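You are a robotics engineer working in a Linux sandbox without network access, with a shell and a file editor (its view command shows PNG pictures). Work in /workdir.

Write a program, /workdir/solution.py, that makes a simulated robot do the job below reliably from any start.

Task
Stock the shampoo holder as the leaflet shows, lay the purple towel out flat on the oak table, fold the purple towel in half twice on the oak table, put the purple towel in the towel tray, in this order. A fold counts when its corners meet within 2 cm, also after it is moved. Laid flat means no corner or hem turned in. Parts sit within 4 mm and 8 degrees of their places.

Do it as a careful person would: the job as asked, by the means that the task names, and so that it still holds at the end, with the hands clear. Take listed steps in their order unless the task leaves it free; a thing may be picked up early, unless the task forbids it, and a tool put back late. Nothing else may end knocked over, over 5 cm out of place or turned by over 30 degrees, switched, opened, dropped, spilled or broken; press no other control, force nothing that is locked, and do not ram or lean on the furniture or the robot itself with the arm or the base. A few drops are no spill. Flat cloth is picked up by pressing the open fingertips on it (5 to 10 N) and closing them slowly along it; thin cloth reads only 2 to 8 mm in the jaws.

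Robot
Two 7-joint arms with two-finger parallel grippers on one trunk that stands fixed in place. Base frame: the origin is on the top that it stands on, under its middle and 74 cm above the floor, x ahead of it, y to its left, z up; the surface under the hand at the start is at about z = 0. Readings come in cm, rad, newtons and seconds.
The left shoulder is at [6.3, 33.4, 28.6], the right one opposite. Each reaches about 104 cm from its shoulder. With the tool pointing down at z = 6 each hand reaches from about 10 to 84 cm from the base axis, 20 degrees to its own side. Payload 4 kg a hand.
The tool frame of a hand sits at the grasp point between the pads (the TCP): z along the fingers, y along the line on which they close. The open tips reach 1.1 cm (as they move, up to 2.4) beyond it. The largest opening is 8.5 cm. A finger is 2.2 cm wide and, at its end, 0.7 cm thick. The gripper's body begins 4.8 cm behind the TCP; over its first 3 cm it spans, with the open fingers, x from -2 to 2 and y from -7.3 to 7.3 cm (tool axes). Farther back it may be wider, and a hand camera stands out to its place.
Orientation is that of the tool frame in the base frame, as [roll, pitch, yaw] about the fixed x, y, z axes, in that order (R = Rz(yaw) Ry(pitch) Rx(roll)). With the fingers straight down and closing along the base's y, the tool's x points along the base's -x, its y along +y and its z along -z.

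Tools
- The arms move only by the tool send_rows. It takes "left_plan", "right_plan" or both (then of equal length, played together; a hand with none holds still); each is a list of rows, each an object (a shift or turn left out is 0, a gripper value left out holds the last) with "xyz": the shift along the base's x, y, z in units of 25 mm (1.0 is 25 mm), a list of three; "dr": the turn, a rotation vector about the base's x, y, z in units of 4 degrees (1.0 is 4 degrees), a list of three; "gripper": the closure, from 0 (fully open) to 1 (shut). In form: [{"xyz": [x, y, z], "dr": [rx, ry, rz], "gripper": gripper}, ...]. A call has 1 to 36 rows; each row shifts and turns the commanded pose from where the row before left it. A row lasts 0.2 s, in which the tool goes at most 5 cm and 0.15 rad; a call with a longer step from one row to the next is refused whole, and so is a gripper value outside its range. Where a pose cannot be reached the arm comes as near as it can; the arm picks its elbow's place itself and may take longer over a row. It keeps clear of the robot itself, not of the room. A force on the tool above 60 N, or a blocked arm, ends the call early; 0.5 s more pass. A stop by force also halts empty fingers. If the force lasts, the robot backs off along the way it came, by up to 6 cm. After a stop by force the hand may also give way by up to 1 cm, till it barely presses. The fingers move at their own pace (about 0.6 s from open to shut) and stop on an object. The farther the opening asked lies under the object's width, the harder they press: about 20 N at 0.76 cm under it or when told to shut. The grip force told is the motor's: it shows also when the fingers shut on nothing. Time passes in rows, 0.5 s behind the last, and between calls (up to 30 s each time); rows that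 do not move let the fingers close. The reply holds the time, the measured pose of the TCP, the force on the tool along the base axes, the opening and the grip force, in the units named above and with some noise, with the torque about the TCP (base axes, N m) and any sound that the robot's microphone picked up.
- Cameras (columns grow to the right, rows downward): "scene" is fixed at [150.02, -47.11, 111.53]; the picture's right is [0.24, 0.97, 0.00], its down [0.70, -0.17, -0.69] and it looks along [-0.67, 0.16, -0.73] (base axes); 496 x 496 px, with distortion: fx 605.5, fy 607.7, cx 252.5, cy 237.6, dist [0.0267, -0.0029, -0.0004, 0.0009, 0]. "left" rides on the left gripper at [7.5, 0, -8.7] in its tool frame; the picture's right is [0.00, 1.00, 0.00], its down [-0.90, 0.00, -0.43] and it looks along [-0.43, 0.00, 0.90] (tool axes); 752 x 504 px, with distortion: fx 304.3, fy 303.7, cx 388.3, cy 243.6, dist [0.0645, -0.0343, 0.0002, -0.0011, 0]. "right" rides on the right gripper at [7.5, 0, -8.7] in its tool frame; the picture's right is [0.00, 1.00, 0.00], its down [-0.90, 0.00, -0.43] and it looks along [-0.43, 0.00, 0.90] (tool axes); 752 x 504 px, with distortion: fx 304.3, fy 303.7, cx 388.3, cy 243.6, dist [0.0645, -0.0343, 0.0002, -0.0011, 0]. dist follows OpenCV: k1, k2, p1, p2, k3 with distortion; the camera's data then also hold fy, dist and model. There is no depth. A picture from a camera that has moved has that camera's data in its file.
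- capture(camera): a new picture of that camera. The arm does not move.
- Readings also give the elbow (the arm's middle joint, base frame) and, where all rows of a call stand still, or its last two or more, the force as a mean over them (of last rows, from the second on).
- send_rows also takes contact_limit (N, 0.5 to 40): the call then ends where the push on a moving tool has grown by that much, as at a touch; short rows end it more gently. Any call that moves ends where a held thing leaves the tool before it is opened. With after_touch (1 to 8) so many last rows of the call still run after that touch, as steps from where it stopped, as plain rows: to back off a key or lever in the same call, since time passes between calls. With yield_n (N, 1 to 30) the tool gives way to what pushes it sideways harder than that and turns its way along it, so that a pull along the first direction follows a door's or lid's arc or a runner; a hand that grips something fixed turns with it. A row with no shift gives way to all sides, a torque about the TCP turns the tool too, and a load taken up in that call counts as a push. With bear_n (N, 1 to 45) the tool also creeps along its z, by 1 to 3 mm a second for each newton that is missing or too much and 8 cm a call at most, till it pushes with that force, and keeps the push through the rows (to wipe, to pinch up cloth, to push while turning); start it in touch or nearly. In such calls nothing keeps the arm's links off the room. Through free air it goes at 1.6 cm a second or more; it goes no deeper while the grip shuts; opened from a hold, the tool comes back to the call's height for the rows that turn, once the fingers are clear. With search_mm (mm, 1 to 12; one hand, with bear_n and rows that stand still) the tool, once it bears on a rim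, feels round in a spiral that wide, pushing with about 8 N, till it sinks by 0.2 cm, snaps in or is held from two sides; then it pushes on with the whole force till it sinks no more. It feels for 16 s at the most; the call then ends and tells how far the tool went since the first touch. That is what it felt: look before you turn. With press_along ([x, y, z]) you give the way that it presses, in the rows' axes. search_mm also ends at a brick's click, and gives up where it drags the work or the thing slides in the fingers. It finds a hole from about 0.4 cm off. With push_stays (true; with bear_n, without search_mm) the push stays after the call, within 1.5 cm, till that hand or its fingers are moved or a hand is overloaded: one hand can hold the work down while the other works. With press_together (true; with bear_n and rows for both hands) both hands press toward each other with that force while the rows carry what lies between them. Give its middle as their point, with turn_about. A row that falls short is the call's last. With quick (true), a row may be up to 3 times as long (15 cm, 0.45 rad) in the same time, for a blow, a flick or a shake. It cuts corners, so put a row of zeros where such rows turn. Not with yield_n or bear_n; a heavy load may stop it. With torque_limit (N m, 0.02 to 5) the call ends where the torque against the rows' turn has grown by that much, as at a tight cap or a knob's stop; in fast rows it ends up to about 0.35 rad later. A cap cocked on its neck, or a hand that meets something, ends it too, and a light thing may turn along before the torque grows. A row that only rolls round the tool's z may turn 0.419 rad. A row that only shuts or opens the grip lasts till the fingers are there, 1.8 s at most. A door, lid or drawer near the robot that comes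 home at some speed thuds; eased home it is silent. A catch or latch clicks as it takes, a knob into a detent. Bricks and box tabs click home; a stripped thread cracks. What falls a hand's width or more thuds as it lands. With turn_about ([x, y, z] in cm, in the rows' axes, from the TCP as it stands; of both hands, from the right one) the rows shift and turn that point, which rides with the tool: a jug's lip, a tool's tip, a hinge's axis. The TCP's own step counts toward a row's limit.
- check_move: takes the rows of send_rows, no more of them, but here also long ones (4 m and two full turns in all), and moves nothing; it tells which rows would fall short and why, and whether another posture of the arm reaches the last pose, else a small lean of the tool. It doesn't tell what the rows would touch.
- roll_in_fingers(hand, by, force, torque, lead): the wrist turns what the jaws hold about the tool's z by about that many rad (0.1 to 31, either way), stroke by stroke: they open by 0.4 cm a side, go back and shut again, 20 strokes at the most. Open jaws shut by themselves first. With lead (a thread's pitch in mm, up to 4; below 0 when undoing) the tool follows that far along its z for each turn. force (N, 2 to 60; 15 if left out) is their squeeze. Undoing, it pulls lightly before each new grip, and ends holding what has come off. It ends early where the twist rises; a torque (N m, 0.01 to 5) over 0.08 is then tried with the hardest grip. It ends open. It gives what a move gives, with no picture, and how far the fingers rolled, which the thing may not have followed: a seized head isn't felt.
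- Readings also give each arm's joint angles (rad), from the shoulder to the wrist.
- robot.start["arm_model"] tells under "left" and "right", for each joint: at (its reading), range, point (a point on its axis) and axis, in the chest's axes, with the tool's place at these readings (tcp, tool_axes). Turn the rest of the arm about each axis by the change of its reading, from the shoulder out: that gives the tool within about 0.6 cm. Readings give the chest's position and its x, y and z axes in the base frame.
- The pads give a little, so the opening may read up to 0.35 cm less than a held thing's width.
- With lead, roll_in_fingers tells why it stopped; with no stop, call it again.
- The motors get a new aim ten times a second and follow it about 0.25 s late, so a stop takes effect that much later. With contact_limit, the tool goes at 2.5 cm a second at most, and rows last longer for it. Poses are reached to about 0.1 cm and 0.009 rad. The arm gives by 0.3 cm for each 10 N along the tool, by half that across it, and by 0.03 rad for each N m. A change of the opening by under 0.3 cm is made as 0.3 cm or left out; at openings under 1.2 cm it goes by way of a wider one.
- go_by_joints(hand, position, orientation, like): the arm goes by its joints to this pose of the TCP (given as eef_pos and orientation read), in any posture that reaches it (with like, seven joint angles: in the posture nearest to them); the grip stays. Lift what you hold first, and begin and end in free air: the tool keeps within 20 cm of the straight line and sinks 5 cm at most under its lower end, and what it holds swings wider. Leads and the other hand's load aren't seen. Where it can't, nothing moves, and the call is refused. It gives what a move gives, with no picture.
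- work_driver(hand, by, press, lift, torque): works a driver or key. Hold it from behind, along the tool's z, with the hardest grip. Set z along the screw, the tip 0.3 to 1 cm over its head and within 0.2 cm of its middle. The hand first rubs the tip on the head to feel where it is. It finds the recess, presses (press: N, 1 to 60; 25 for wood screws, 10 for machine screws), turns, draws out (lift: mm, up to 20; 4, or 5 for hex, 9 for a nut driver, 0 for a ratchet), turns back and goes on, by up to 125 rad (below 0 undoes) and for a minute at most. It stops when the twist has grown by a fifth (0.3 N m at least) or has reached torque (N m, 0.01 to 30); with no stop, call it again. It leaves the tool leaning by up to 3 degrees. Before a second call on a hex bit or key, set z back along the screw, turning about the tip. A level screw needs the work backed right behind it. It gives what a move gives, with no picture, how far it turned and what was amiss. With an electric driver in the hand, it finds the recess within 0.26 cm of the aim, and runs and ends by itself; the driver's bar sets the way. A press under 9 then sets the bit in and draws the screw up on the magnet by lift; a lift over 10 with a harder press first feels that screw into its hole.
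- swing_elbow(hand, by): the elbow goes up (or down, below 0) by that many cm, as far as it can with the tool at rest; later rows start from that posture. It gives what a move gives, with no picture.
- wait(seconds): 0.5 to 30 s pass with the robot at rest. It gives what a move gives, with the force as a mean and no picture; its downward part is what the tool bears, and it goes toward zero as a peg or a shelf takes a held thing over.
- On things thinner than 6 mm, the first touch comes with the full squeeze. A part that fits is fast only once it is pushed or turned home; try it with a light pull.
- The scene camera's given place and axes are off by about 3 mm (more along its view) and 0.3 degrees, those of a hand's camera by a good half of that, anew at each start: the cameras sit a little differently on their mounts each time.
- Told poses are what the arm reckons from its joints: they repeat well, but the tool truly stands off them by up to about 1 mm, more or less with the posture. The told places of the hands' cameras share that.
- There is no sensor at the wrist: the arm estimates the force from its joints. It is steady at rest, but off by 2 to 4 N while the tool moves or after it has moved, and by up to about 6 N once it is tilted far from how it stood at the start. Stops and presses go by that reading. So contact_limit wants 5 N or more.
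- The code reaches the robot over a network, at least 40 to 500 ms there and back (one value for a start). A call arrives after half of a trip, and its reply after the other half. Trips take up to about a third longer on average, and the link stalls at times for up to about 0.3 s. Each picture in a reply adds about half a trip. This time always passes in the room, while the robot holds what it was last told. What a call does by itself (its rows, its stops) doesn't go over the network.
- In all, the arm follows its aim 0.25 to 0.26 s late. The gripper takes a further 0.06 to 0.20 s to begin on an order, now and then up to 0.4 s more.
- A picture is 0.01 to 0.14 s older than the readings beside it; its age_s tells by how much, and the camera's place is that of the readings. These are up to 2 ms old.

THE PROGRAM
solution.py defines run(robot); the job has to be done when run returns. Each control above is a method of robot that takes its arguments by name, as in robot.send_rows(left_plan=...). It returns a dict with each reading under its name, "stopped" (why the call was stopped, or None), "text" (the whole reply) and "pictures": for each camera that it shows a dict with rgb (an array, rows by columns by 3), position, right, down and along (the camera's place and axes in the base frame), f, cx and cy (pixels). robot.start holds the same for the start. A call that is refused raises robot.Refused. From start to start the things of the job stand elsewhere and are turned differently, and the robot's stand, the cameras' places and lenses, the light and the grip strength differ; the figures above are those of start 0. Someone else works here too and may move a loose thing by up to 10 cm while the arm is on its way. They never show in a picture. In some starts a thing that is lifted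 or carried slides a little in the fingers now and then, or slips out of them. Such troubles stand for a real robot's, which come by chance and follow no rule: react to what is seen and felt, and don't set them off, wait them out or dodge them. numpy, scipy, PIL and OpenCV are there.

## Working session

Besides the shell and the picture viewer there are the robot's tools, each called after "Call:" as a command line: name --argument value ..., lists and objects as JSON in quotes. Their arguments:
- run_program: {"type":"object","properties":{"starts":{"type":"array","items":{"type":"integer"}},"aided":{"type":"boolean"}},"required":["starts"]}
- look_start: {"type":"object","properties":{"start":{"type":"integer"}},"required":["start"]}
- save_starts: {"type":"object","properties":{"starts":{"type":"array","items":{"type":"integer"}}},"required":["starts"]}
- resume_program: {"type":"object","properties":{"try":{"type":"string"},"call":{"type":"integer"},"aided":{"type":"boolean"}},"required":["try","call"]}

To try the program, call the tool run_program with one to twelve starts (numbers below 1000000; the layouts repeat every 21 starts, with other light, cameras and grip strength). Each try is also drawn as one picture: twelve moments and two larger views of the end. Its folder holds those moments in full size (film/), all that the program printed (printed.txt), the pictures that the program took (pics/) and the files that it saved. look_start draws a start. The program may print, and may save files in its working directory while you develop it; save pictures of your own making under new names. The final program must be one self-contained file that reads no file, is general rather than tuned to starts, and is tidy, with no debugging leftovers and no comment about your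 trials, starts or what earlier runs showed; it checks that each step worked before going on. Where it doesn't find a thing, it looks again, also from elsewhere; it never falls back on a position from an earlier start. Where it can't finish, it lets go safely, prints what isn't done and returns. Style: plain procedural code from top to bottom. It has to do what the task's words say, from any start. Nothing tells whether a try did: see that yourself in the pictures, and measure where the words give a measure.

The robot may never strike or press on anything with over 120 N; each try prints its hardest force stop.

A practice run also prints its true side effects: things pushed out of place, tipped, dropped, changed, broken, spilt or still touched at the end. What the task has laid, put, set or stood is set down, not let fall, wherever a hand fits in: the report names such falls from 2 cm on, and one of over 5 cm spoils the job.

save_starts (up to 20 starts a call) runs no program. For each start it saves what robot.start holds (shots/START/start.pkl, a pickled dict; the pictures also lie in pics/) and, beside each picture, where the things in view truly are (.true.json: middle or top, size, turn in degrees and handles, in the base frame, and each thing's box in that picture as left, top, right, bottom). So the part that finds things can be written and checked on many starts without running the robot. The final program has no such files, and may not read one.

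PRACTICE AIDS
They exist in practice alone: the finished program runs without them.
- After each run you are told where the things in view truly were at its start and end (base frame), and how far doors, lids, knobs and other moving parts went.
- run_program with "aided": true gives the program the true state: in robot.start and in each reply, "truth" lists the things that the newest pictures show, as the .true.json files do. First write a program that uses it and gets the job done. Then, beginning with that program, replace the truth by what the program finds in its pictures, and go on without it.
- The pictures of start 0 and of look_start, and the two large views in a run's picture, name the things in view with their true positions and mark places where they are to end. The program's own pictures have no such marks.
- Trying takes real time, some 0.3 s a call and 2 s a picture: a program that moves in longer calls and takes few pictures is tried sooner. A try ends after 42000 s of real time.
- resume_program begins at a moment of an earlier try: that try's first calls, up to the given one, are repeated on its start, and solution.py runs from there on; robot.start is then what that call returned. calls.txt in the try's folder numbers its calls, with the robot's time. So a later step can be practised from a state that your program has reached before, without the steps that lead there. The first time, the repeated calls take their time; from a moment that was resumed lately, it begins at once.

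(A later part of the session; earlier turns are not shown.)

View /workdir/v/m.png

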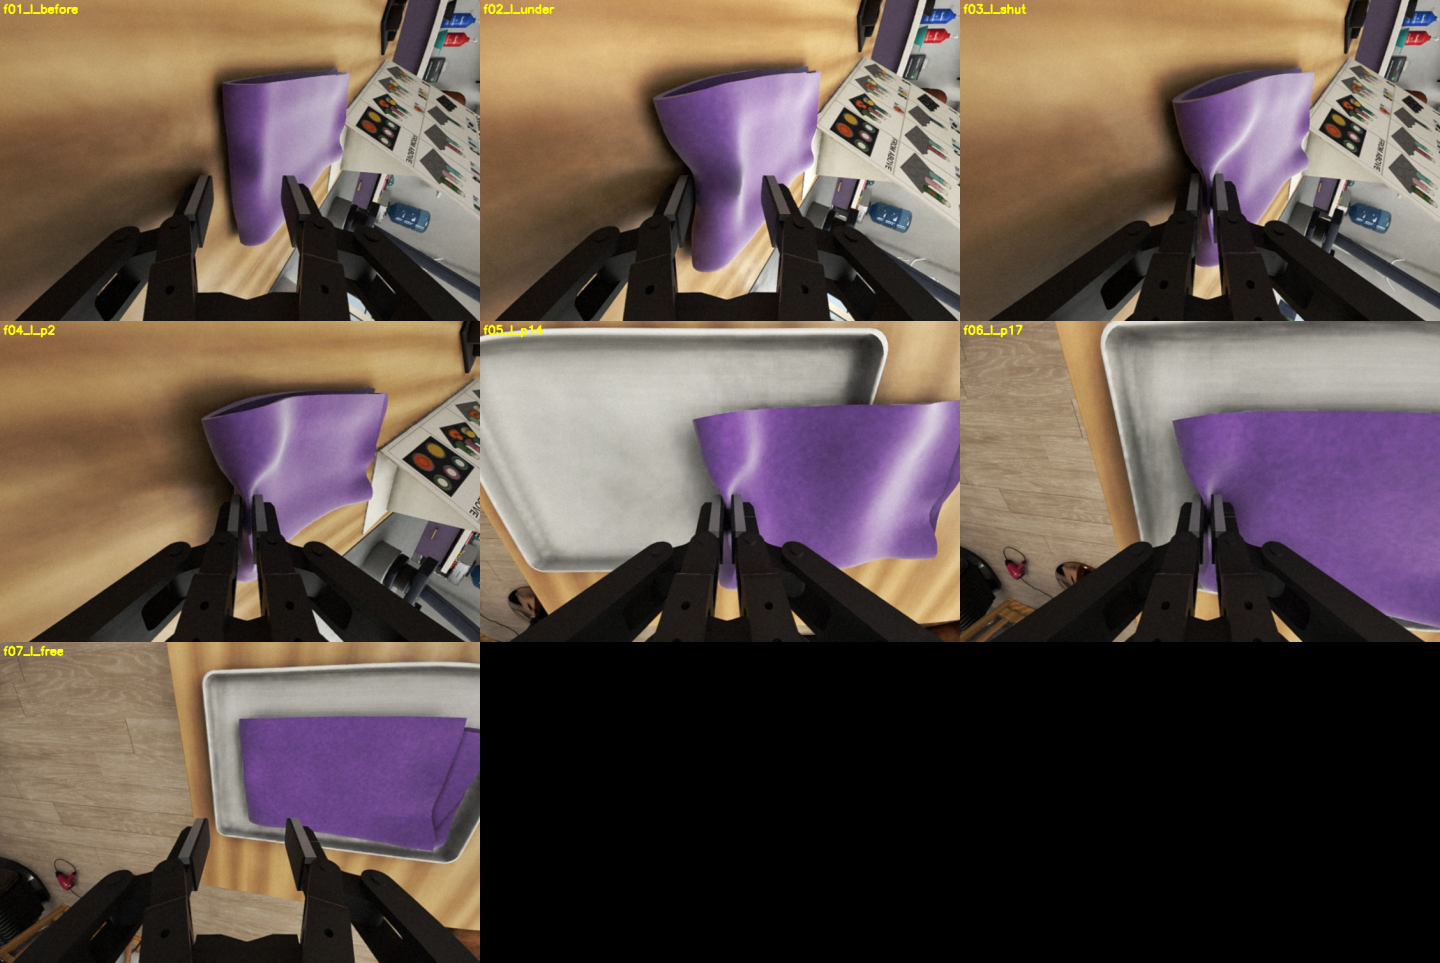

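```bash
cd /workdir && ls && wc -l src/* && cat build.sh && cat exp/k0.py && cat exp/k3.py
```

```text
__pycache__
build.sh
colstat.py
crop.py
dev.py
exp
fa.py
la.py
lg.sh
lib0.py
maps.py
mont.py
pa.py
pics
res.py
runs
shots
solution.py
src
start0
sv.py
t_col.py
t_core.py
t_dim.py
t_dim2.py
t_dim3.py
t_elb.py
t_f.py
t_f2.py
t_hand.py
t_hold.py
t_hold2.py
t_hold3.py
t_leaf.py
t_nad.py
t_or.py
t_see.py
t_see2.py
t_slide.py
t_sp.py
t_sv.py
t_sv2.py
t_tw.py
t_tw2.py
t_tw3.py
t_v.py
tab.py
tw.py
v
  364 src/a_core.py
  367 src/b_see.py
  351 src/c_stock.py
  566 src/d_towel.py
   52 src/z_dev.py
 1700 total
#!/bin/bash
cd /workdir; cat src/[a-e]_*.py src/z_dev.py "$@" > solution.py; python3 -m py_compile solution.py && wc -l solution.py
def corners_now():
    tt(); return np.array(TRUTH['purple towel']['own_corners'])
def geometry():
    C = corners_now(); axis = direction(world['towel'][2]); axis *= np.sign(axis @ (C.mean(0)[:2] - world['towel'][:2]))
    return C, axis, normal(axis) * np.sign(normal(axis) @ (C.mean(0)[:2] - world['towel'][:2]))
def report(tag):
    C = corners_now(); lay, axis, side = state['lay'], state['axis'], state['side']; D = C[lay, :2] - C[lay[0], :2]
    print(f"{tag:12}", 'along', r1(D[1:] @ axis), 'side', r1(D[1:] @ side), 'z', r1(C[lay, 2]), 'max', r1(length(D[:, None] - D).max()), 'top', TRUTH['purple towel']['top_z'], 'w', [opening(h) for h in HANDS], flush=True, file=_log)
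def snap(tag, cams):
    for c in cams:
        im = np.asarray(call('capture', camera=c)['pictures'][c]['rgb'])[..., ::-1].copy(); state['snaps'] = n = state.get('snaps', 0) + 1
        cv2.imwrite(f'f{n:02d}_{c[0]}_{tag}.png', im)
    report(tag)
def begin(robot):
    restore(robot); outline = observe_towel(1.4); C, state['axis'], state['side'] = geometry(); state['lay'] = list(np.argsort(C[:, 2])); report('start')
    return outline
def rows(hand, poses, widths=None, **o):
    return play({hand: [np.array(p) for p in zip(*poses)]}, widths, **o)
def jaws(edge, inward, heading, ahead, gap, roll, z=0.0):
    R = turned(-roll * at_height(normal(inward), 0.0)) @ tool(heading)
    n = R[:, 1] * np.sign(R[:2, 1] @ inward)
    return at_height(edge + ahead * inward, z + 0.7 * np.sin(roll)) - fingertip(gap) * R[:, 2] + gap / 2 * n, R
def drag_path(start, inward, L=12.0, end=8.5):
    p0 = start + L * inward; tray = world['tray']
    along = direction(tray[2] + np.pi / 2); along *= np.sign(along @ (tray[:2] - p0))
    p1 = tray[:2] - 17 * along; s = np.linspace(0, 1, 13)[1:, None]
    c = [p0, p0 - 14 * inward, p1 - 12 * along, p1]
    piv = (1 - s) ** 3 * c[0] + 3 * s * (1 - s) ** 2 * c[1] + 3 * s * s * (1 - s) * c[2] + s ** 3 * c[3]
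    tan = unit((1 - s) ** 2 * (c[1] - c[0]) + 2 * s * (1 - s) * (c[2] - c[1]) + s * s * (c[3] - c[2]))
    pts = np.vstack([start, piv + L * tan, tray[:2] + np.array([0, end - 3, end])[:, None] * along]); ang = np.unwrap(np.r_[bearing(-inward), bearing(tan), [bearing(along)] * 3])
    zs = np.r_[3.0, 3.0 + 2.2 * np.clip((within(tray, TRAY, pts[1:-3]) + 10) / 6, 0, 1), 4.5, 3.5, 2.4]
    return at_height(pts, zs), ang
def finish(h):
    note_towel(world['tray'] + (0, 0, np.pi / 2), TOWEL / 2); observe_towel(1.9); C, state['axis'], state['side'] = geometry(); report('end')
def run(robot):
    try:
        outline = begin(robot); axis, side = state['axis'], state['side']; h = 'left'; inward = axis
        edge = rim_point(outline, world['towel'][:2], -axis); heading = bearing(-side); r, w = 0.9, 4.5
        J = lambda a, g, z=0.0: jaws(edge, inward, heading, a, g, r, z)
        log(r1(J(0, w)[1][:, 2], 2), r1(inward, 2), r1(room(h, J(-1.5, w), w)), r1(room(h, J(2, 1.0), 1.0)))
        travel(h, J(-2.0, w, 6.0), w); move({h: [J(-1.5, w, 1.0)]}, 1.5)
        rows(h, [J(-1.5, w, z) for z in (0.5, 0.1, 0, 0)]); log(r1(force(h))); snap('before', [h])
        rows(h, [J(a, w) for a in np.arange(-1, 2.6, 0.5)]); log(r1(force(h))); snap('under', [h])
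        gaps = np.r_[np.arange(4.0, 0, -0.5), 0, 0, 0]
        rows(h, [J(2.5, max(g, 1.0)) for g in gaps], gaps); log(r1(force(h))); snap('shut', [h])
        tips, ang = drag_path(edge + 2.7 * inward, inward); f = wrap(heading - bearing(-inward))
        R = lean_along(h, (edge, inward, heading, dict(CLAMP, width=3.7, outside=0.7, roll=0.8, ending=-0.2)), tips, ang + f)[0]
        for a, b in ((1, 2), (2, 7), (7, 11), (11, 14), (14, 17)):
            carry_towel({h: R[a:b]}, 1.5); state['axis'] = -direction(ang[b - 2]); state['side'] = turned((ang[b - 2] - ang[0]) * UP)[:2, :2] @ side; snap(f'p{b}', [h] * (b in (2, 14, 17)))
        release_towel([h], 5.0); snap('free', [h]); finish(h)
    except Exception: log(traceback.format_exc())
```

```bash
cd /workdir && cat src/a_core.py
```

```text
"""Stock the shampoo holder, then flatten, fold and put away the purple towel.

Lengths are in cm, angles in rad. A pose is (position, rotation matrix) of a hand's TCP;
a path is the same pair with one more leading axis.
"""
import itertools

import cv2
import numpy as np
from scipy import ndimage, optimize
from scipy.spatial.transform import Rotation

HANDS = ('left', 'right')
SIDE = {'left': 1, 'right': -1}
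SHOULDER = {'left': np.array([6.0, 33.0, 28.6]), 'right': np.array([6.0, -33.0, 28.6])}
UPPER_ARM, FOREARM, HAND_LENGTH = 42.08, 31.43, 30.95
CAMERA = np.array([7.5, 0.0, -8.7])
OPEN = 8.5
HEADINGS = np.radians(np.arange(0, 360, 15))
UP = np.array([0.0, 0.0, 1.0])

state = {}       # the robot and its latest readings
world = {}       # name -> (x, y, yaw) of each thing as last seen
frames = {}      # name -> (foot, rotation) of each part for the holder, with z along its axis
blocks = {}      # name -> rounded boxes (x, y, yaw, half length, half width, radius, top) to keep clear of
stocked = set()  # the parts that sit in the holder
random = np.random.default_rng(0)


class Trouble(Exception):
    """A step did not go as planned."""


# ---------------------------------------------------------------- geometry

def wrap(angle):
    return (angle + np.pi) % (2 * np.pi) - np.pi


def length(v):
    return np.linalg.norm(v, axis=-1)


def unit(v):
    return v / np.maximum(length(v), 1e-9)[..., None]


def direction(angle):
    return np.stack([np.cos(angle), np.sin(angle)], -1)


def bearing(v):
    return np.arctan2(v[..., 1], v[..., 0])


def normal(v):
    return np.stack([-v[..., 1], v[..., 0]], -1)


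def at_height(xy, z):
    xy = np.asarray(xy, float)[..., :2]
    return np.concatenate([xy, np.broadcast_to(z, xy.shape[:-1])[..., None]], -1)


def placed(place, points):
    """Points given in a thing's own frame, in the base frame."""
    points = np.array(points, float)
    axis = direction(place[2])
    points[..., :2] = place[:2] + points[..., :1] * axis + points[..., 1:2] * normal(axis)
    return points


def rectangle(size):
    return np.array([[1, 1], [-1, 1], [-1, -1], [1, -1]]) * np.array(size) / 2


def turned(vector):
    return Rotation.from_rotvec(vector).as_matrix()


def tool(heading, tilt=0.0, roll=0.0):
    """Fingers down, camera facing along heading; tilt swings the fingers forward, roll to the left."""
    return Rotation.from_euler('ZXY', [heading, roll, np.pi - tilt]).as_matrix()


def heading_of(rotation):
    return bearing(rotation[..., :2, 1]) - np.pi / 2


def fingertip(opening):
    """How far the tips reach beyond the TCP at this opening."""
    return 5.7 * np.sqrt(1 - ((opening / 2 - 0.6) / 5.7) ** 2) - 3.3


# ---------------------------------------------------------------- reach and clearance

def pose(hand):
    reading = state['reading']
    rotation = Rotation.from_euler('xyz', reading[hand + '_orientation']).as_matrix()
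    return np.array(reading[hand + '_eef_pos'], float), rotation


def opening(hand):
    return state['reading'][hand + '_width']


def force(hand):
    return np.array(state['reading'][hand + '_force'], float)


def posture(hand, position, rotation):
    """Elbow, wrist, shoulder-to-wrist span, wrist bend and wrist twist with the elbow up."""
    axis = rotation[..., 2]
    wrist = position - HAND_LENGTH * axis
    span = length(wrist - SHOULDER[hand])
    along = unit(wrist - SHOULDER[hand])
    ahead = np.clip((UPPER_ARM ** 2 - FOREARM ** 2 + span ** 2) / (2 * span), 0, UPPER_ARM)[..., None]
    elbow = SHOULDER[hand] + ahead * along + np.sqrt(UPPER_ARM ** 2 - ahead ** 2) * unit(UP - along[..., 2:] * along)
    forearm = unit(wrist - elbow)
    bend = np.arccos(np.clip((forearm * axis).sum(-1), -1, 1))
    hinge = np.cross(forearm, axis)
    twist = np.arctan2((hinge * rotation[..., 0]).sum(-1), (hinge * rotation[..., 1]).sum(-1))
    return elbow, wrist, span, bend, -twist % (2 * np.pi)


def slack(hand, position, rotation):
    """How far inside the arm's limits each pose lies, roughly in cm; below 0 it is out of reach."""
    _, wrist, span, bend, twist = posture(hand, position, rotation)
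    offset = wrist - SHOULDER[hand]
    return np.minimum.reduce([71.5 - span, span - 26.0, 30 * (1.97 - bend), 30 * (bend - 0.3),
                              20 * (np.pi - 0.3 - abs(twist - np.pi)),
                              length(offset[..., :2]) - 14.0, 20 * (2.4 - abs(bearing(offset)))])


def hand_spheres(width):
    """Spheres (x, y, z, radius) in the tool frame that cover fingers, body, camera and wrist."""
    tip = fingertip(width)
    half = [(0.55, width / 2 + 0.35, tip - 0.6, 0.6), (-0.55, width / 2 + 0.35, tip - 0.6, 0.6),
            (0, width / 2 + 0.4, tip - 2.2, 1.15), (0, width / 2 + 0.9, tip - 4.2, 1.6),
            (0, 0.25 * width + 3.2, -4.6, 1.7), (0, 0.12 * width + 4.3, -6.8, 2.1), (0, 1.6, -6.8, 2.1),
            (7.8, 3.0, -10.2, 2.3)]
    middle = [(7.8, 0, -10.2, 2.3), (5.0, 0, -12.5, 2.5), (0, 0, -11.0, 4.2)]
    middle += [(0, 0, -z, 4.7) for z in (15, 19, 23, 27, 31)]
    return np.array(half + [(x, -y, z, r) for x, y, z, r in half] + middle)


def spheres(hand, position, rotation, width, load=None):
    """Centres and radii for hand, load and arm at each pose, and how many of them are not on the arm.

    A load is rows of (x, y, z in the tool frame, drop straight down from there, radius)."""
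    own = np.insert(hand_spheres(width), 3, 0.0, axis=1)
    own = own if load is None else np.vstack([own, load])
    centres = position[..., None, :] + own[:, :3] @ np.swapaxes(rotation, -1, -2) - own[:, 3:4] * UP
    elbow, wrist = (joint[..., None, :] for joint in posture(hand, position, rotation)[:2])
    forearm = wrist + (elbow - wrist) * np.linspace(0.2, 1, 5)[:, None]
    upper_arm = elbow + (SHOULDER[hand] - elbow) * np.linspace(0.12, 0.84, 7)[:, None]
    return np.concatenate([centres, forearm, upper_arm], -2), np.r_[own[:, 4], [4.8] * 5, [5.0] * 7], len(own)


def box_distance(points, boxes):
    """Distance of each point from the nearest of the rounded boxes."""
    x, y, yaw, half_x, half_y, radius, top = np.array(boxes, float).T
    dx, dy = points[..., :1] - x, points[..., 1:2] - y
    a = abs(dx * np.cos(yaw) + dy * np.sin(yaw)) - half_x
    b = abs(dy * np.cos(yaw) - dx * np.sin(yaw)) - half_y
    side = np.hypot(np.maximum(a, 0), np.maximum(b, 0)) + np.minimum(np.maximum(a, b), 0) - radius
    above = points[..., 2:] - top
    return (np.hypot(np.maximum(side, 0), np.maximum(above, 0)) + np.minimum(np.maximum(side, above), 0)).min(-1)


def stand_boxes(hands=HANDS):
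    """The robot's camera post and the feet of the given arms."""
    feet = [(*SHOULDER[hand][:2], 0, 0, 0, 5.5, 35) for hand in hands]
    return [(0, 0, 0, 0, 0, 6.0, 16), (0, 0, 0, 0, 0, 3.5, 150)] + feet


def other(hand):
    return HANDS[1 - HANDS.index(hand)]


def arms_apart(first, second):
    gaps = length(first[0][..., :, None, :] - second[0][..., None, :, :]) - first[1][:, None] - second[1]
    return gaps.min((-1, -2))


def clearance(hand, path, width, load=None, ignore=(), alone=False):
    """The least gap to things, the stand and (unless alone) the other arm at each pose."""
    centres, radii, count = spheres(hand, *path, width, load)
    boxes = stand_boxes([other(hand)]) + [box for name in blocks if name not in ignore for box in blocks[name]]
    gap = (box_distance(centres, boxes) - radii).min(-1)
    gap = np.minimum(gap, (box_distance(centres, stand_boxes([hand])[-1:]) - radii)[..., :count].min(-1))
    gap = np.minimum(gap, (centres[..., 2] - radii)[..., radii > 2].min(-1))
    if not alone:
        resting = spheres(other(hand), *pose(other(hand)), opening(other(hand)))
        gap = np.minimum(gap, arms_apart((centres, radii), resting) - 3.0)
    return gap


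def leaned(hand, position, rotation, wanted=1.0):
    """The pose leaned outward or inward just enough to be within reach."""
    angles = np.array(sorted(np.arange(-0.6, 1.25, 0.05), key=abs))
    axis = at_height(-normal(unit((position - SHOULDER[hand])[:2])), 0.0)
    options = turned(angles[:, None] * axis) @ rotation
    room = slack(hand, position[None], options)
    return position, options[np.argmax(np.minimum(room, wanted))]


# ---------------------------------------------------------------- motion

def through(routes, step=4.0):
    """Paths of equal length through the way poses of each hand, none turning past the wrist's stop."""
    paths = {hand: ([], []) for hand in routes}
    for leg in range(len(next(iter(routes.values()))) - 1):
        moves, count = {}, 1
        for hand, poses in routes.items():
            ends = poses[leg:leg + 2]
            joints = [posture(hand, *end) for end in ends]
            start, goal = (bearing(wrist - SHOULDER[hand]) + twist for _, wrist, _, _, twist in joints)
            spin = goal - start + wrap(heading_of(ends[1][1]) - heading_of(ends[0][1]) - goal + start)
            rest = Rotation.from_matrix(turned(-spin * UP) @ ends[1][1] @ ends[0][1].T).as_rotvec()
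            moves[hand] = spin, rest
            count = max(count, length(ends[1][0] - ends[0][0]) / step, np.hypot(spin, length(rest)) / 0.135)
        share = np.linspace(0, 1, int(np.ceil(count)) + 1)[1:, None]
        for hand, (spin, rest) in moves.items():
            (start, rotation), (goal, _) = routes[hand][leg:leg + 2]
            paths[hand][0].append(start + share * (goal - start))
            paths[hand][1].append(turned(share * spin * UP) @ turned(share * rest) @ rotation)
    return {hand: (np.concatenate(path[0]), np.concatenate(path[1])) for hand, path in paths.items()}


def path_through(hand, poses, step=4.0):
    return through({hand: poses}, step)[hand]


def call(control, **arguments):
    try:
        reply = getattr(state['robot'], control)(**arguments)
    except state['robot'].Refused as refusal:
        raise Trouble(f'{control} was refused: {refusal}')
    if 'left_eef_pos' in reply:
        state['reading'] = reply
    return reply


def play(paths, widths=None, **options):
    """Sends the paths, with an opening for each row if given; tells whether they ran to their end."""
    plans = {}
    for hand, (positions, rotations) in paths.items():
        here, facing = pose(hand)
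        shifts = np.diff(np.vstack([here, positions]), axis=0) / 2.5
        before = np.concatenate([facing[None], rotations[:-1]])
        turns = Rotation.from_matrix(rotations @ np.swapaxes(before, 1, 2)).as_rotvec(degrees=True) / 4
        plans[hand] = [{'xyz': shift.tolist(), 'dr': turn.tolist()} for shift, turn in zip(shifts, turns)]
        if widths is not None:
            for row, width in zip(plans[hand], np.broadcast_to(widths, len(shifts))):
                row['gripper'] = float(np.clip(1 - width / OPEN, 0, 1))
    for first in range(0, len(next(iter(plans.values()))), 36):
        reply = call('send_rows', **{hand + '_plan': rows[first:first + 36] for hand, rows in plans.items()}, **options)
        for hand, (positions, rotations) in paths.items():
            here, facing = pose(hand)
            last = min(first + 36, len(positions)) - 1
            astray = Rotation.from_matrix(facing @ rotations[last].T).magnitude()
            if reply['stopped'] or length(here - positions[last]) > 1.5 or astray > 0.12:
                return False
    return True


def move(routes, step=3.0, width=None, **options):
    """Moves each hand straight from where it is through its way poses."""
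    return play(through({hand: [pose(hand)] + poses for hand, poses in routes.items()}, step), width, **options)


def set_opening(hands, width):
    row = {'gripper': float(np.clip(1 - width / OPEN, 0, 1))}
    call('send_rows', **{hand + '_plan': [row] for hand in hands})


def detours(hand, start, goal):
    """Ever more roundabout lists of way poses between two poses."""
    def lifted(end, height, shift=(0.0, 0.0)):
        return leaned(hand, at_height(end[0][:2] + shift, max(height, end[0][2])), end[1])

    yield []
    for height in (10, 16, 22, 28, 34, 40, 46):
        yield [lifted(start, height), lifted(goal, height)]
    for _ in range(250):
        height = random.uniform(12, 48)
        positions, rotations = path_through(hand, [start, goal])
        middle = (start[0] + goal[0]) / 2, rotations[len(rotations) // 2]
        yield [lifted(start, random.uniform(0, height), random.normal(0, 3, 2)),
               lifted(middle, height, random.normal(0, 14, 2)),
               lifted(goal, random.uniform(0, height), random.normal(0, 3, 2))]


def route(hand, start, goal, width, load=None, ignore=(), step=4.0):
    """A path that is within reach and clear of everything, or None."""
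    ends = np.array([start[0], goal[0]]), np.array([start[1], goal[1]])
    end_gaps, end_slack = clearance(hand, ends, width, load, ignore), slack(hand, *ends)
    if arms_apart(spheres(hand, *goal, width), spheres(other(hand), *pose(other(hand)), opening(other(hand)))) < 1.5:
        return None
    for ways in detours(hand, start, goal):
        positions, rotations = path = path_through(hand, [start] + ways + [goal], min(step, 2.5))
        if slack(hand, *path).min() < min(0, end_slack.min() - 0.3):
            continue
        from_ends = length(positions[:, None] - ends[0])
        needed = np.minimum(2.5, (end_gaps - 0.3 + 0.2 * from_ends).min(1))
        if (clearance(hand, path, width, load, ignore) >= needed).all():
            return path_through(hand, [start] + ways + [goal], step)
    return None


def raise_elbow(hand):
    """The elbow drifts sideways as the wrist turns; this brings it back to the top, where all plans assume it."""
    off = posture(hand, *pose(hand))[0] - state['reading'][hand + '_elbow']
    if length(off) > 9:
        t = state['reading']['clock']
        call('swing_elbow', hand=hand, by=float(off[2] + 1))
        log('   elbow', r1(off), r1(posture(hand, *pose(hand))[0] - state['reading'][hand + '_elbow']), r1(state['reading']['clock'] - t))


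def travel(hand, goal, width=None, load=None, ignore=(), step=4.0):
    """Takes a hand round all obstacles to a pose, setting its opening on the way if one is given."""
    path = route(hand, pose(hand), goal, max(opening(hand), width or 0), load, ignore, step)
    if path is None:
        raise Trouble(f'the {hand} hand has no free way')
    for first in range(0, len(path[0]), 14):
        raise_elbow(hand)
        if not play({hand: [part[first:first + 14] for part in path]}, width):
            raise Trouble(f'the {hand} hand did not arrive')
    raise_elbow(hand)


def overhead(hand, azimuth, radius=42.0, height=42.0, tilt=-0.45):
    """A high pose, its azimuth counted toward the arm's own side."""
    azimuth *= SIDE[hand]
    return at_height(SHOULDER[hand][:2] + radius * direction(azimuth), height), tool(azimuth + np.pi, tilt)


def contorted(hand):
    """Whether the shoulder has swung through to its other posture, which lies close to the joints' stops."""
    return abs(state['reading'][hand + '_joint angles'][2]) > 1.6


def park(hand):
    goal = overhead(hand, 0.7, radius=38.0, height=38.0, tilt=-0.2)
    if length(pose(hand)[0] - goal[0]) > 1:
        travel(hand, goal)
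    if contorted(hand):
        log('   contorted', hand)
        straighten(hand, goal)


def straighten(hand, goal):
    """Lifts a hand clear, then goes to a high pose in the elbow-up posture that all plans assume."""
    position, rotation = pose(hand)
    if position[2] < 36:
        inward = unit(position - SHOULDER[hand])[:2] * np.clip(length((position - SHOULDER[hand])[:2]) - 55, 0, 6)
        move({hand: [(at_height(position[:2] - inward, 37.0), rotation)]})
    elbow, wrist, span, bend, twist = posture(hand, *goal)
    flex = np.arccos((span ** 2 - UPPER_ARM ** 2 - FOREARM ** 2) / (2 * UPPER_ARM * FOREARM))
    joints = [-SIDE[hand] * bearing(wrist - SHOULDER[hand]), np.arccos(unit(elbow - SHOULDER[hand])[2]),
              0, flex, 0, bend, SIDE[hand] * (np.pi - twist)]
    call('go_by_joints', hand=hand, position=goal[0].tolist(), like=[float(angle) for angle in joints],
         orientation=Rotation.from_matrix(goal[1]).as_euler('xyz').tolist())
```

```bash
cd /workdir && sed -n 1,300p src/d_towel.py
```

```text
# ---------------------------------------------------------------- seeing the towel

TOWEL = np.array([43.5, 26.0])
STEP = 0.2


def footprint(views, around, height):
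    """The outline of the largest purple patch, anticlockwise in even steps, and its points at which no view sees on."""
    fine = 0.15
    cells = around[:2] + np.stack(np.meshgrid(*[np.arange(-48, 48, fine)] * 2), -1)
    purple, known = np.zeros((2, *cells.shape[:2]))
    for view in views[::-1]:
        values, seen = sample(view, 'purple', at_height(cells, height))
        purple, known = np.where(seen > 0, values, purple), np.maximum(known, seen)
    mask = cv2.morphologyEx((purple > 0.5).astype(np.uint8), cv2.MORPH_OPEN, np.ones((3, 3)))
    mask = cv2.morphologyEx(mask, cv2.MORPH_CLOSE, cv2.getStructuringElement(cv2.MORPH_ELLIPSE, (9, 9)))
    contours = cv2.findContours(mask, cv2.RETR_EXTERNAL, cv2.CHAIN_APPROX_NONE)[0]
    if max(map(cv2.contourArea, contours), default=0) * fine ** 2 < 15:
        return None, None
    columns, rows = max(contours, key=cv2.contourArea)[::-1, 0].T
    hidden = ndimage.minimum_filter(known, 7, mode='constant')[rows, columns] == 0
    points = ndimage.gaussian_filter1d(cells[rows, columns], 1.5, axis=0, mode='wrap')
    points = np.vstack([points, points[:1]])
    run = np.r_[0, np.cumsum(length(np.diff(points, axis=0)))]
    outline = np.stack([np.interp(np.arange(0, run[-1], STEP), run, axis) for axis in points.T], -1)
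    return outline, cells[rows, columns][hidden]


def box_of(outline):
    """The place, with x along the long side, and the size of the smallest rectangle round an outline."""
    centre, size, angle = cv2.minAreaRect(outline.astype(np.float32))
    return np.r_[centre, np.radians(angle) + (size[0] < size[1]) * np.pi / 2], np.sort(size)[::-1]


def area(outline):
    return cv2.contourArea(outline.astype(np.float32))


def note_towel(place, size):
    world['towel'] = np.array(place, float)
    blocks['towel'] = [(*place, *np.maximum(size / 2 - 2, 0), 2.0, 3.0)]


def spot_towel(views):
    """Notes roughly where the towel lies, from views of the whole table."""
    patches, count = ndimage.label((from_above(views, 'purple', 1.5)[0] > 0.7) & (within(world['table'], TABLE) > 0))
    if count == 0:
        raise Trouble('the towel was not found')
    note_towel(*box_of(GRID[patches == 1 + np.argmax(np.bincount(patches.ravel())[1:])]))


def observe_towel(height=0.4):
    """Looks at the towel from above till its whole outline is seen, and returns that."""
    views, target, spread = [], world['towel'], np.array([-0.15, 0, 0.15])
    hand = min(HANDS, key=lambda hand: length(target[:2] - SHOULDER[hand][:2]) - 8 * (('mount', hand) in state))
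    park(other(hand))
    for _ in range(7):
        headings = (world['towel'][2] + np.array([[1], [-1]]) * np.pi / 2 + spread).ravel()
        view = look_down(hand, target, 43, headings=headings, tilts=(-0.17, -0.3, 0.0))
        views.append(without(view, ['leaflet'] + list(PARTS)))
        outline, hidden = footprint(views, world['towel'], height)
        if outline is None:
            spot_towel(tour())
            views, target = [], world['towel']
            hand = min(HANDS, key=lambda hand: length(target[:2] - SHOULDER[hand][:2]))
        elif len(hidden) > 3 and len(views) < 4:
            target, spread = hidden[random.integers(len(hidden))], np.arange(-1.2, 1.3, 0.4)
        else:
            note_towel(*box_of(outline))
            log('towel', r1(world['towel'], 2), r1(box_of(outline)[1], 2), 'area', r1(area(outline) / TOWEL.prod(), 3), len(views), tt())
            return outline
    raise Trouble('the towel was not found')


def find_tips(outline):
    """The outline's convex tips, each as (likeness to a true corner, index, point, directions of its two edges)."""
    index, legs = np.arange(len(outline)), []
    for steps in (np.arange(3, 21), -np.arange(3, 21)):
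        points = outline[(index[:, None] + steps) % len(outline)]
        middle = points.mean(1)
        along = unit(points[:, 9:].mean(1) - points[:, :9].mean(1))
        legs.append((middle, along, ((points - middle[:, None]) * normal(along)[:, None]).sum(-1).std(1)))
    (first, ahead, rough), (second, behind, uneven) = legs
    angles = bearing(behind) - bearing(ahead)
    angles %= 2 * np.pi
    crossing = first + ahead * (((second - first) * normal(behind)).sum(-1) / np.minimum(-np.sin(angles), -0.2))[:, None]
    blunt = length(crossing - outline)
    flaws = ((angles - np.pi / 2) / 0.35) ** 2 + (rough ** 2 + uneven ** 2) / 0.15 ** 2 + (blunt / 0.7) ** 2
    flaws[angles > 2.6] = np.inf
    best = index[(flaws == ndimage.minimum_filter1d(flaws, 31, mode='wrap')) & np.isfinite(flaws)]
    return [(1 / (1 + flaws[i] / 2), i, crossing[i] if blunt[i] < 0.8 else outline[i], (ahead[i], behind[i])) for i in best]


def flat_corners(outline):
    """The four corners, anticlockwise and beginning with a long edge, if the towel lies flat; else None."""
    tips = sorted(find_tips(outline), key=lambda tip: -tip[0])[:4]
    if len(tips) < 4 or tips[-1][0] < 0.5 or area(outline) < 0.96 * TOWEL.prod():
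        return None
    corners = np.array([tip[2] for tip in sorted(tips, key=lambda tip: tip[1])])
    corners = np.roll(corners, int(length(corners[1] - corners[0]) < length(corners[2] - corners[1])), 0)
    sides = length(np.roll(corners, -1, 0) - corners).reshape(2, 2)
    skew = length(corners[2] - corners[0]) - length(corners[3] - corners[1])
    log('flat?', r1(sides, 2), r1(skew, 2), r1([tip[0] for tip in tips], 2))
    return corners if (abs(sides - TOWEL) < (1.5, 1.0)).all() and abs(skew) < 2.0 else None


def rim_point(outline, origin, way):
    """Where a line from inside leaves the outline."""
    offsets = outline - origin
    near = (abs(offsets @ normal(way)) < 1.0) & (offsets @ way > 0)
    return origin + way * (np.median(offsets[near] @ way) if near.any() else 0.0)


# ---------------------------------------------------------------- handling cloth

# Ways to take an edge: the opening, how far outside the edge the outer finger comes down, the height that it
# aims for, how much higher the inner finger stands, the most roll spent on that, the closing per row, the least
# reading of a good grip, and the roll at letting go, which makes the pinched hem fall forward.
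NIP = dict(width=4.0, outside=0.5, depth=-0.1, step=0.19, roll=0.08, pace=1.0, least=0.1, ending=0.0)
WIDE_NIP = dict(width=6.0, outside=0.8, depth=-0.2, step=0.7, roll=0.3, pace=0.6, least=0.6, ending=-0.6)
CLAMP = dict(width=7.5, outside=1.0, depth=-0.25, step=1.2, roll=0.3, pace=0.6, least=0.7, ending=-0.6)
INSET = 1.8
LEANS = np.array([(tilt, roll) for tilt in np.arange(-5, 6) * 0.2 for roll in np.arange(-4, 5) * 0.2])
LEANED = np.array([tool(0.0, *lean) for lean in LEANS])


def at_tip(tips, rotations, width=0.8):
    """Where the TCP is when the lowest part of the fingertips is at these points."""
    across = rotations[..., 0]
    rise = at_height(across * np.clip(across[..., 2:] / 0.4, -1, 1), abs(across[..., 2]))
    return tips + 1.1 * rise + (width / 2 + 0.7) * abs(rotations[..., 2:, 1]) * UP - fingertip(width) * rotations[..., 2]


def room(hand, path, width):
    return np.minimum(slack(hand, *path), clearance(hand, path, width, ignore=['towel'], alone=True))


def tightness(gap):
    """What it costs to have little room; it rises steeply where there is none."""
    return 0.5 * np.maximum(3 - gap, 0) + 10 * np.maximum(0.5 - gap, 0)


def held_point(edge, inward, style):
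    """Where the shut fingertips are after taking an edge."""
    in_tray = within(world['tray'], TRAY, edge) > 0
    return at_height(edge + (style['width'] - style['outside'] - 0.3) * inward, 0.4 + 0.5 * in_tray)


def lean_along(hand, grip, tips, headings):
    """Poses that take the fingertips from a grip through points, leaning as little as reach and room allow; their cost."""
    edge, inward, heading, style = grip
    rotations = turned(np.r_[heading, headings][:, None] * UP)[:, None] @ LEANED
    tips = np.vstack([held_point(edge, inward, style), tips])
    positions = at_tip(tips[:, None], rotations)
    costs = tightness(room(hand, (positions, rotations), 4.0)) + length(LEANS)
    opened = at_tip(tips[0] - at_height(inward, 0.0) * (style['width'] / 2 - 0.3), rotations[0], style['width'])
    side = np.sign(inward @ normal(direction(heading)))
    costs[0] += tightness(room(hand, (opened, rotations[0]), style['width'])) + 8 * LEANS[:, 0] ** 2
    costs[0] += 1000 * (abs(LEANS[:, 1] - side * style['roll']) > 0.11)
    costs[-1] += 4 * LEANS[:, 0] ** 2 + 30 * (LEANS[:, 1] - side * style['ending']) ** 2
    changes = length(LEANS[:, None] - LEANS)
    total, origins = costs[0], []
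    for cost, distance in zip(costs[1:], length(np.diff(tips, axis=0))):
        options = total[:, None] + 30 * changes ** 2 / (distance + 1)
        origins.append(options.argmin(0))
        total = options.min(0) + cost
    chosen = [total.argmin()]
    for origin in origins[::-1]:
        chosen.insert(0, origin[chosen[0]])
    return [(positions[k, s], rotations[k, s]) for k, s in enumerate(chosen)], total.min()


def plan_hands(options):
    """The cheapest of the options for each hand, as (cost, grips, routes); the cost is infinite if it does not work.

    An option is (grip, fingertip points, headings, own cost), and a grip is (edge point, inward way, heading, style)."""
    choices = [[(hand, grip, *lean_along(hand, grip, tips, headings), extra) for grip, tips, headings, extra in own]
               for hand, own in options.items()]
    combinations = sorted(itertools.product(*choices), key=lambda picks: sum(pick[3] + pick[4] for pick in picks))
    for picks in combinations[:4]:
        routes = {hand: poses for hand, _, poses, _, _ in picks}
        paths = through(routes, 2.5)
        gaps = [room(hand, paths[hand], 1.0).min() for hand in paths]
        gaps += [room(hand, routes[hand][0], grip[3]['width']) for hand, grip, *_ in picks]
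        if len(paths) == 2:
            gaps.append(arms_apart(*[spheres(hand, *paths[hand], 3.0) for hand in paths]).min() - 3)
        if min(gaps) > -0.3:
            return sum(pick[3] + pick[4] for pick in picks), {pick[0]: pick[1] for pick in picks}, routes
    return np.inf, None, None


def cheapest(plans):
    return min(plans, key=lambda plan: plan[0], default=(np.inf, None, None))


def pinch(hand, grip, rotation):
    """Takes an edge: one fingertip presses on the cloth and stays, the other slides in along the table."""
    edge, inward, heading, style = grip
    width = style['width']
    floor = held_point(edge, inward, style)[2] - 0.4
    upright_jaws = tool(heading, np.arctan2(-rotation[2, 0], -rotation[2, 2]))

    def fingers(gap, height):
        roll, gap = min(style['step'] / (gap + 0.7), style['roll']), max(gap, 0.6)
        rotation = turned(-roll * at_height(normal(inward), 0.0)) @ upright_jaws
        middle = edge + inward * (width - style['outside'] - gap / 2 * np.cos(roll))
        return at_tip(at_height(middle, floor + height), rotation, gap), rotation

    travel(hand, fingers(width, 7.0), width)
    steps = np.arange(-2.0, 2.0, 0.05)
    purple, seen = sample(look(hand), 'purple', at_height(edge + steps[:, None] * inward, floor + 0.4))
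    shift = steps[np.argmax(np.cumsum((0.5 - purple) * seen))]
    log('pinch', hand, r1(edge), r1(inward, 2), 'tilt', r1(np.arcsin(rotation[2, 0]), 2), 'shift', r1(shift, 2), r1(seen.mean(), 2))
    if seen.all():
        if abs(shift) > 1.8:
            raise Trouble('the towel is not where it was')
        edge = edge + shift * inward
    depth = style['depth']
    move({hand: [fingers(width, 5.0)]})
    if not move({hand: [fingers(width, depth + 1.4)]}, 0.5, contact_limit=12):
        depth += max(pose(hand)[0][2] - fingers(width, depth)[0][2] - 0.3, 0)
    if V.get('probe'):
        f0 = force(hand)
        play({hand: [np.array(part) for part in zip(*map(fingers, [width] * 4, depth + np.r_[0.7, 0.3, 0, 0]))]})
        log('   press', r1(pose(hand)[0][2] - fingers(width, depth)[0][2], 2), r1(force(hand) - f0))
    gaps = np.r_[[width] * 4, np.linspace(width, 0, int(width / style['pace']) + 2)[1:], 0, 0, 0]
    heights = depth + np.r_[0.7 * (not V.get('probe')), 0.3 * (not V.get('probe')), np.zeros(len(gaps) - 3), 0.8]
    done = play({hand: [np.array(part) for part in zip(*map(fingers, gaps, heights))]}, gaps)
    log('   shut', done, r1(depth, 2), opening(hand), r1(force(hand)))
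    if not done or opening(hand) < style['least']:
        raise Trouble('the towel is not in the fingers')


def take_towel(grips, routes):
    for hand in HANDS:
        if hand not in grips or contorted(hand):
            park(hand)
    for hand in sorted(grips, key=lambda hand: length(pose(hand)[0][:2] - world['towel'][:2])):
        pinch(hand, grips[hand], routes[hand][0][1])


def carry_towel(routes, step=2.0):
    if not move(routes, step) or min(opening(hand) for hand in routes) < 0.1:
        raise Trouble('the towel slipped')


def release_towel(hands, width):
    log('   laid', state.update(laid=[opening(hand) for hand in hands]) or state['laid'], tt())
    paths = {}
    for hand in hands:
        position, rotation = pose(hand)
        rise = (width - 1) / 2 * abs(rotation[2, 1]) * UP
        away = unit(UP - rotation[:, 2])
        steps = np.array([0.4 * rise, 0.8 * rise, rise, rise] + [rise + gone * away for gone in (1.5, 4, 7, 10)])
        paths[hand] = position + steps, np.repeat(rotation[None], len(steps), 0)
    play(paths, np.r_[0.4 * width, 0.7 * width, [width] * 6])


def set_towel_down():
    """After a mishap: lowers whatever the hands may still hold till it touches, and lets go."""
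    hands = [hand for hand in HANDS if opening(hand) < 2.2]
    holding = [hand for hand in hands if opening(hand) > 0.1]
    for hand in hands:
        if hand not in holding:
            set_opening([hand], 3.0)
    for hand in holding:
        position, rotation = pose(hand)
        spots = position[:2] + np.linspace(0, 1, 6)[:, None] * (world['spread'][:2] - position[:2])
        lows = [leaned(hand, at_height(spot, 7.0), tool(heading_of(rotation))) for spot in spots]
        low = max(lows, key=lambda low: min(room(hand, low, 5.0), clearance(hand, low, 5.0, ignore=['towel']), 3.0))
        if position[2] > 8:
            travel(hand, low, ignore=['towel'], step=2.0)
        world['towel'][:2] = pose(hand)[0][:2]
        release_towel([hand], 5.0)


# ---------------------------------------------------------------- laying the towel out

def hands_for(first, second):
    """Which hand takes which of two points, so that the arms do not cross."""
    middle = (first + second) / 2
    return HANDS if (first - second) @ normal(unit(middle)) > 0 else HANDS[::-1]


def choose_spread():
    """A place for the flat towel that is clear of everything, with both long edges within reach of both hands."""
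    rim = polygon_outline(at_height(rectangle(TOWEL), 0.0), 3.0)(None)[0]
    rim = np.vstack([rim, at_height(rectangle(TOWEL), 0.0), 0.5 * rim])
    boxes = stand_boxes() + [box for name in blocks if name != 'towel' for box in blocks[name]]
    tilts = np.arange(-4, 5) * 0.2
    jaws = np.array([tool(flip, tilt) for flip in (0, np.pi) for tilt in tilts])

    def cost(place):
        points = placed(place, rim)
        margin = min(box_distance(points, boxes).min(), within(world['table'], TABLE, points).min() + 1)
        if margin < 0:
            return 1000 - margin
        corners = placed(place, rectangle(TOWEL - (2 * INSET, 4.0)))
```

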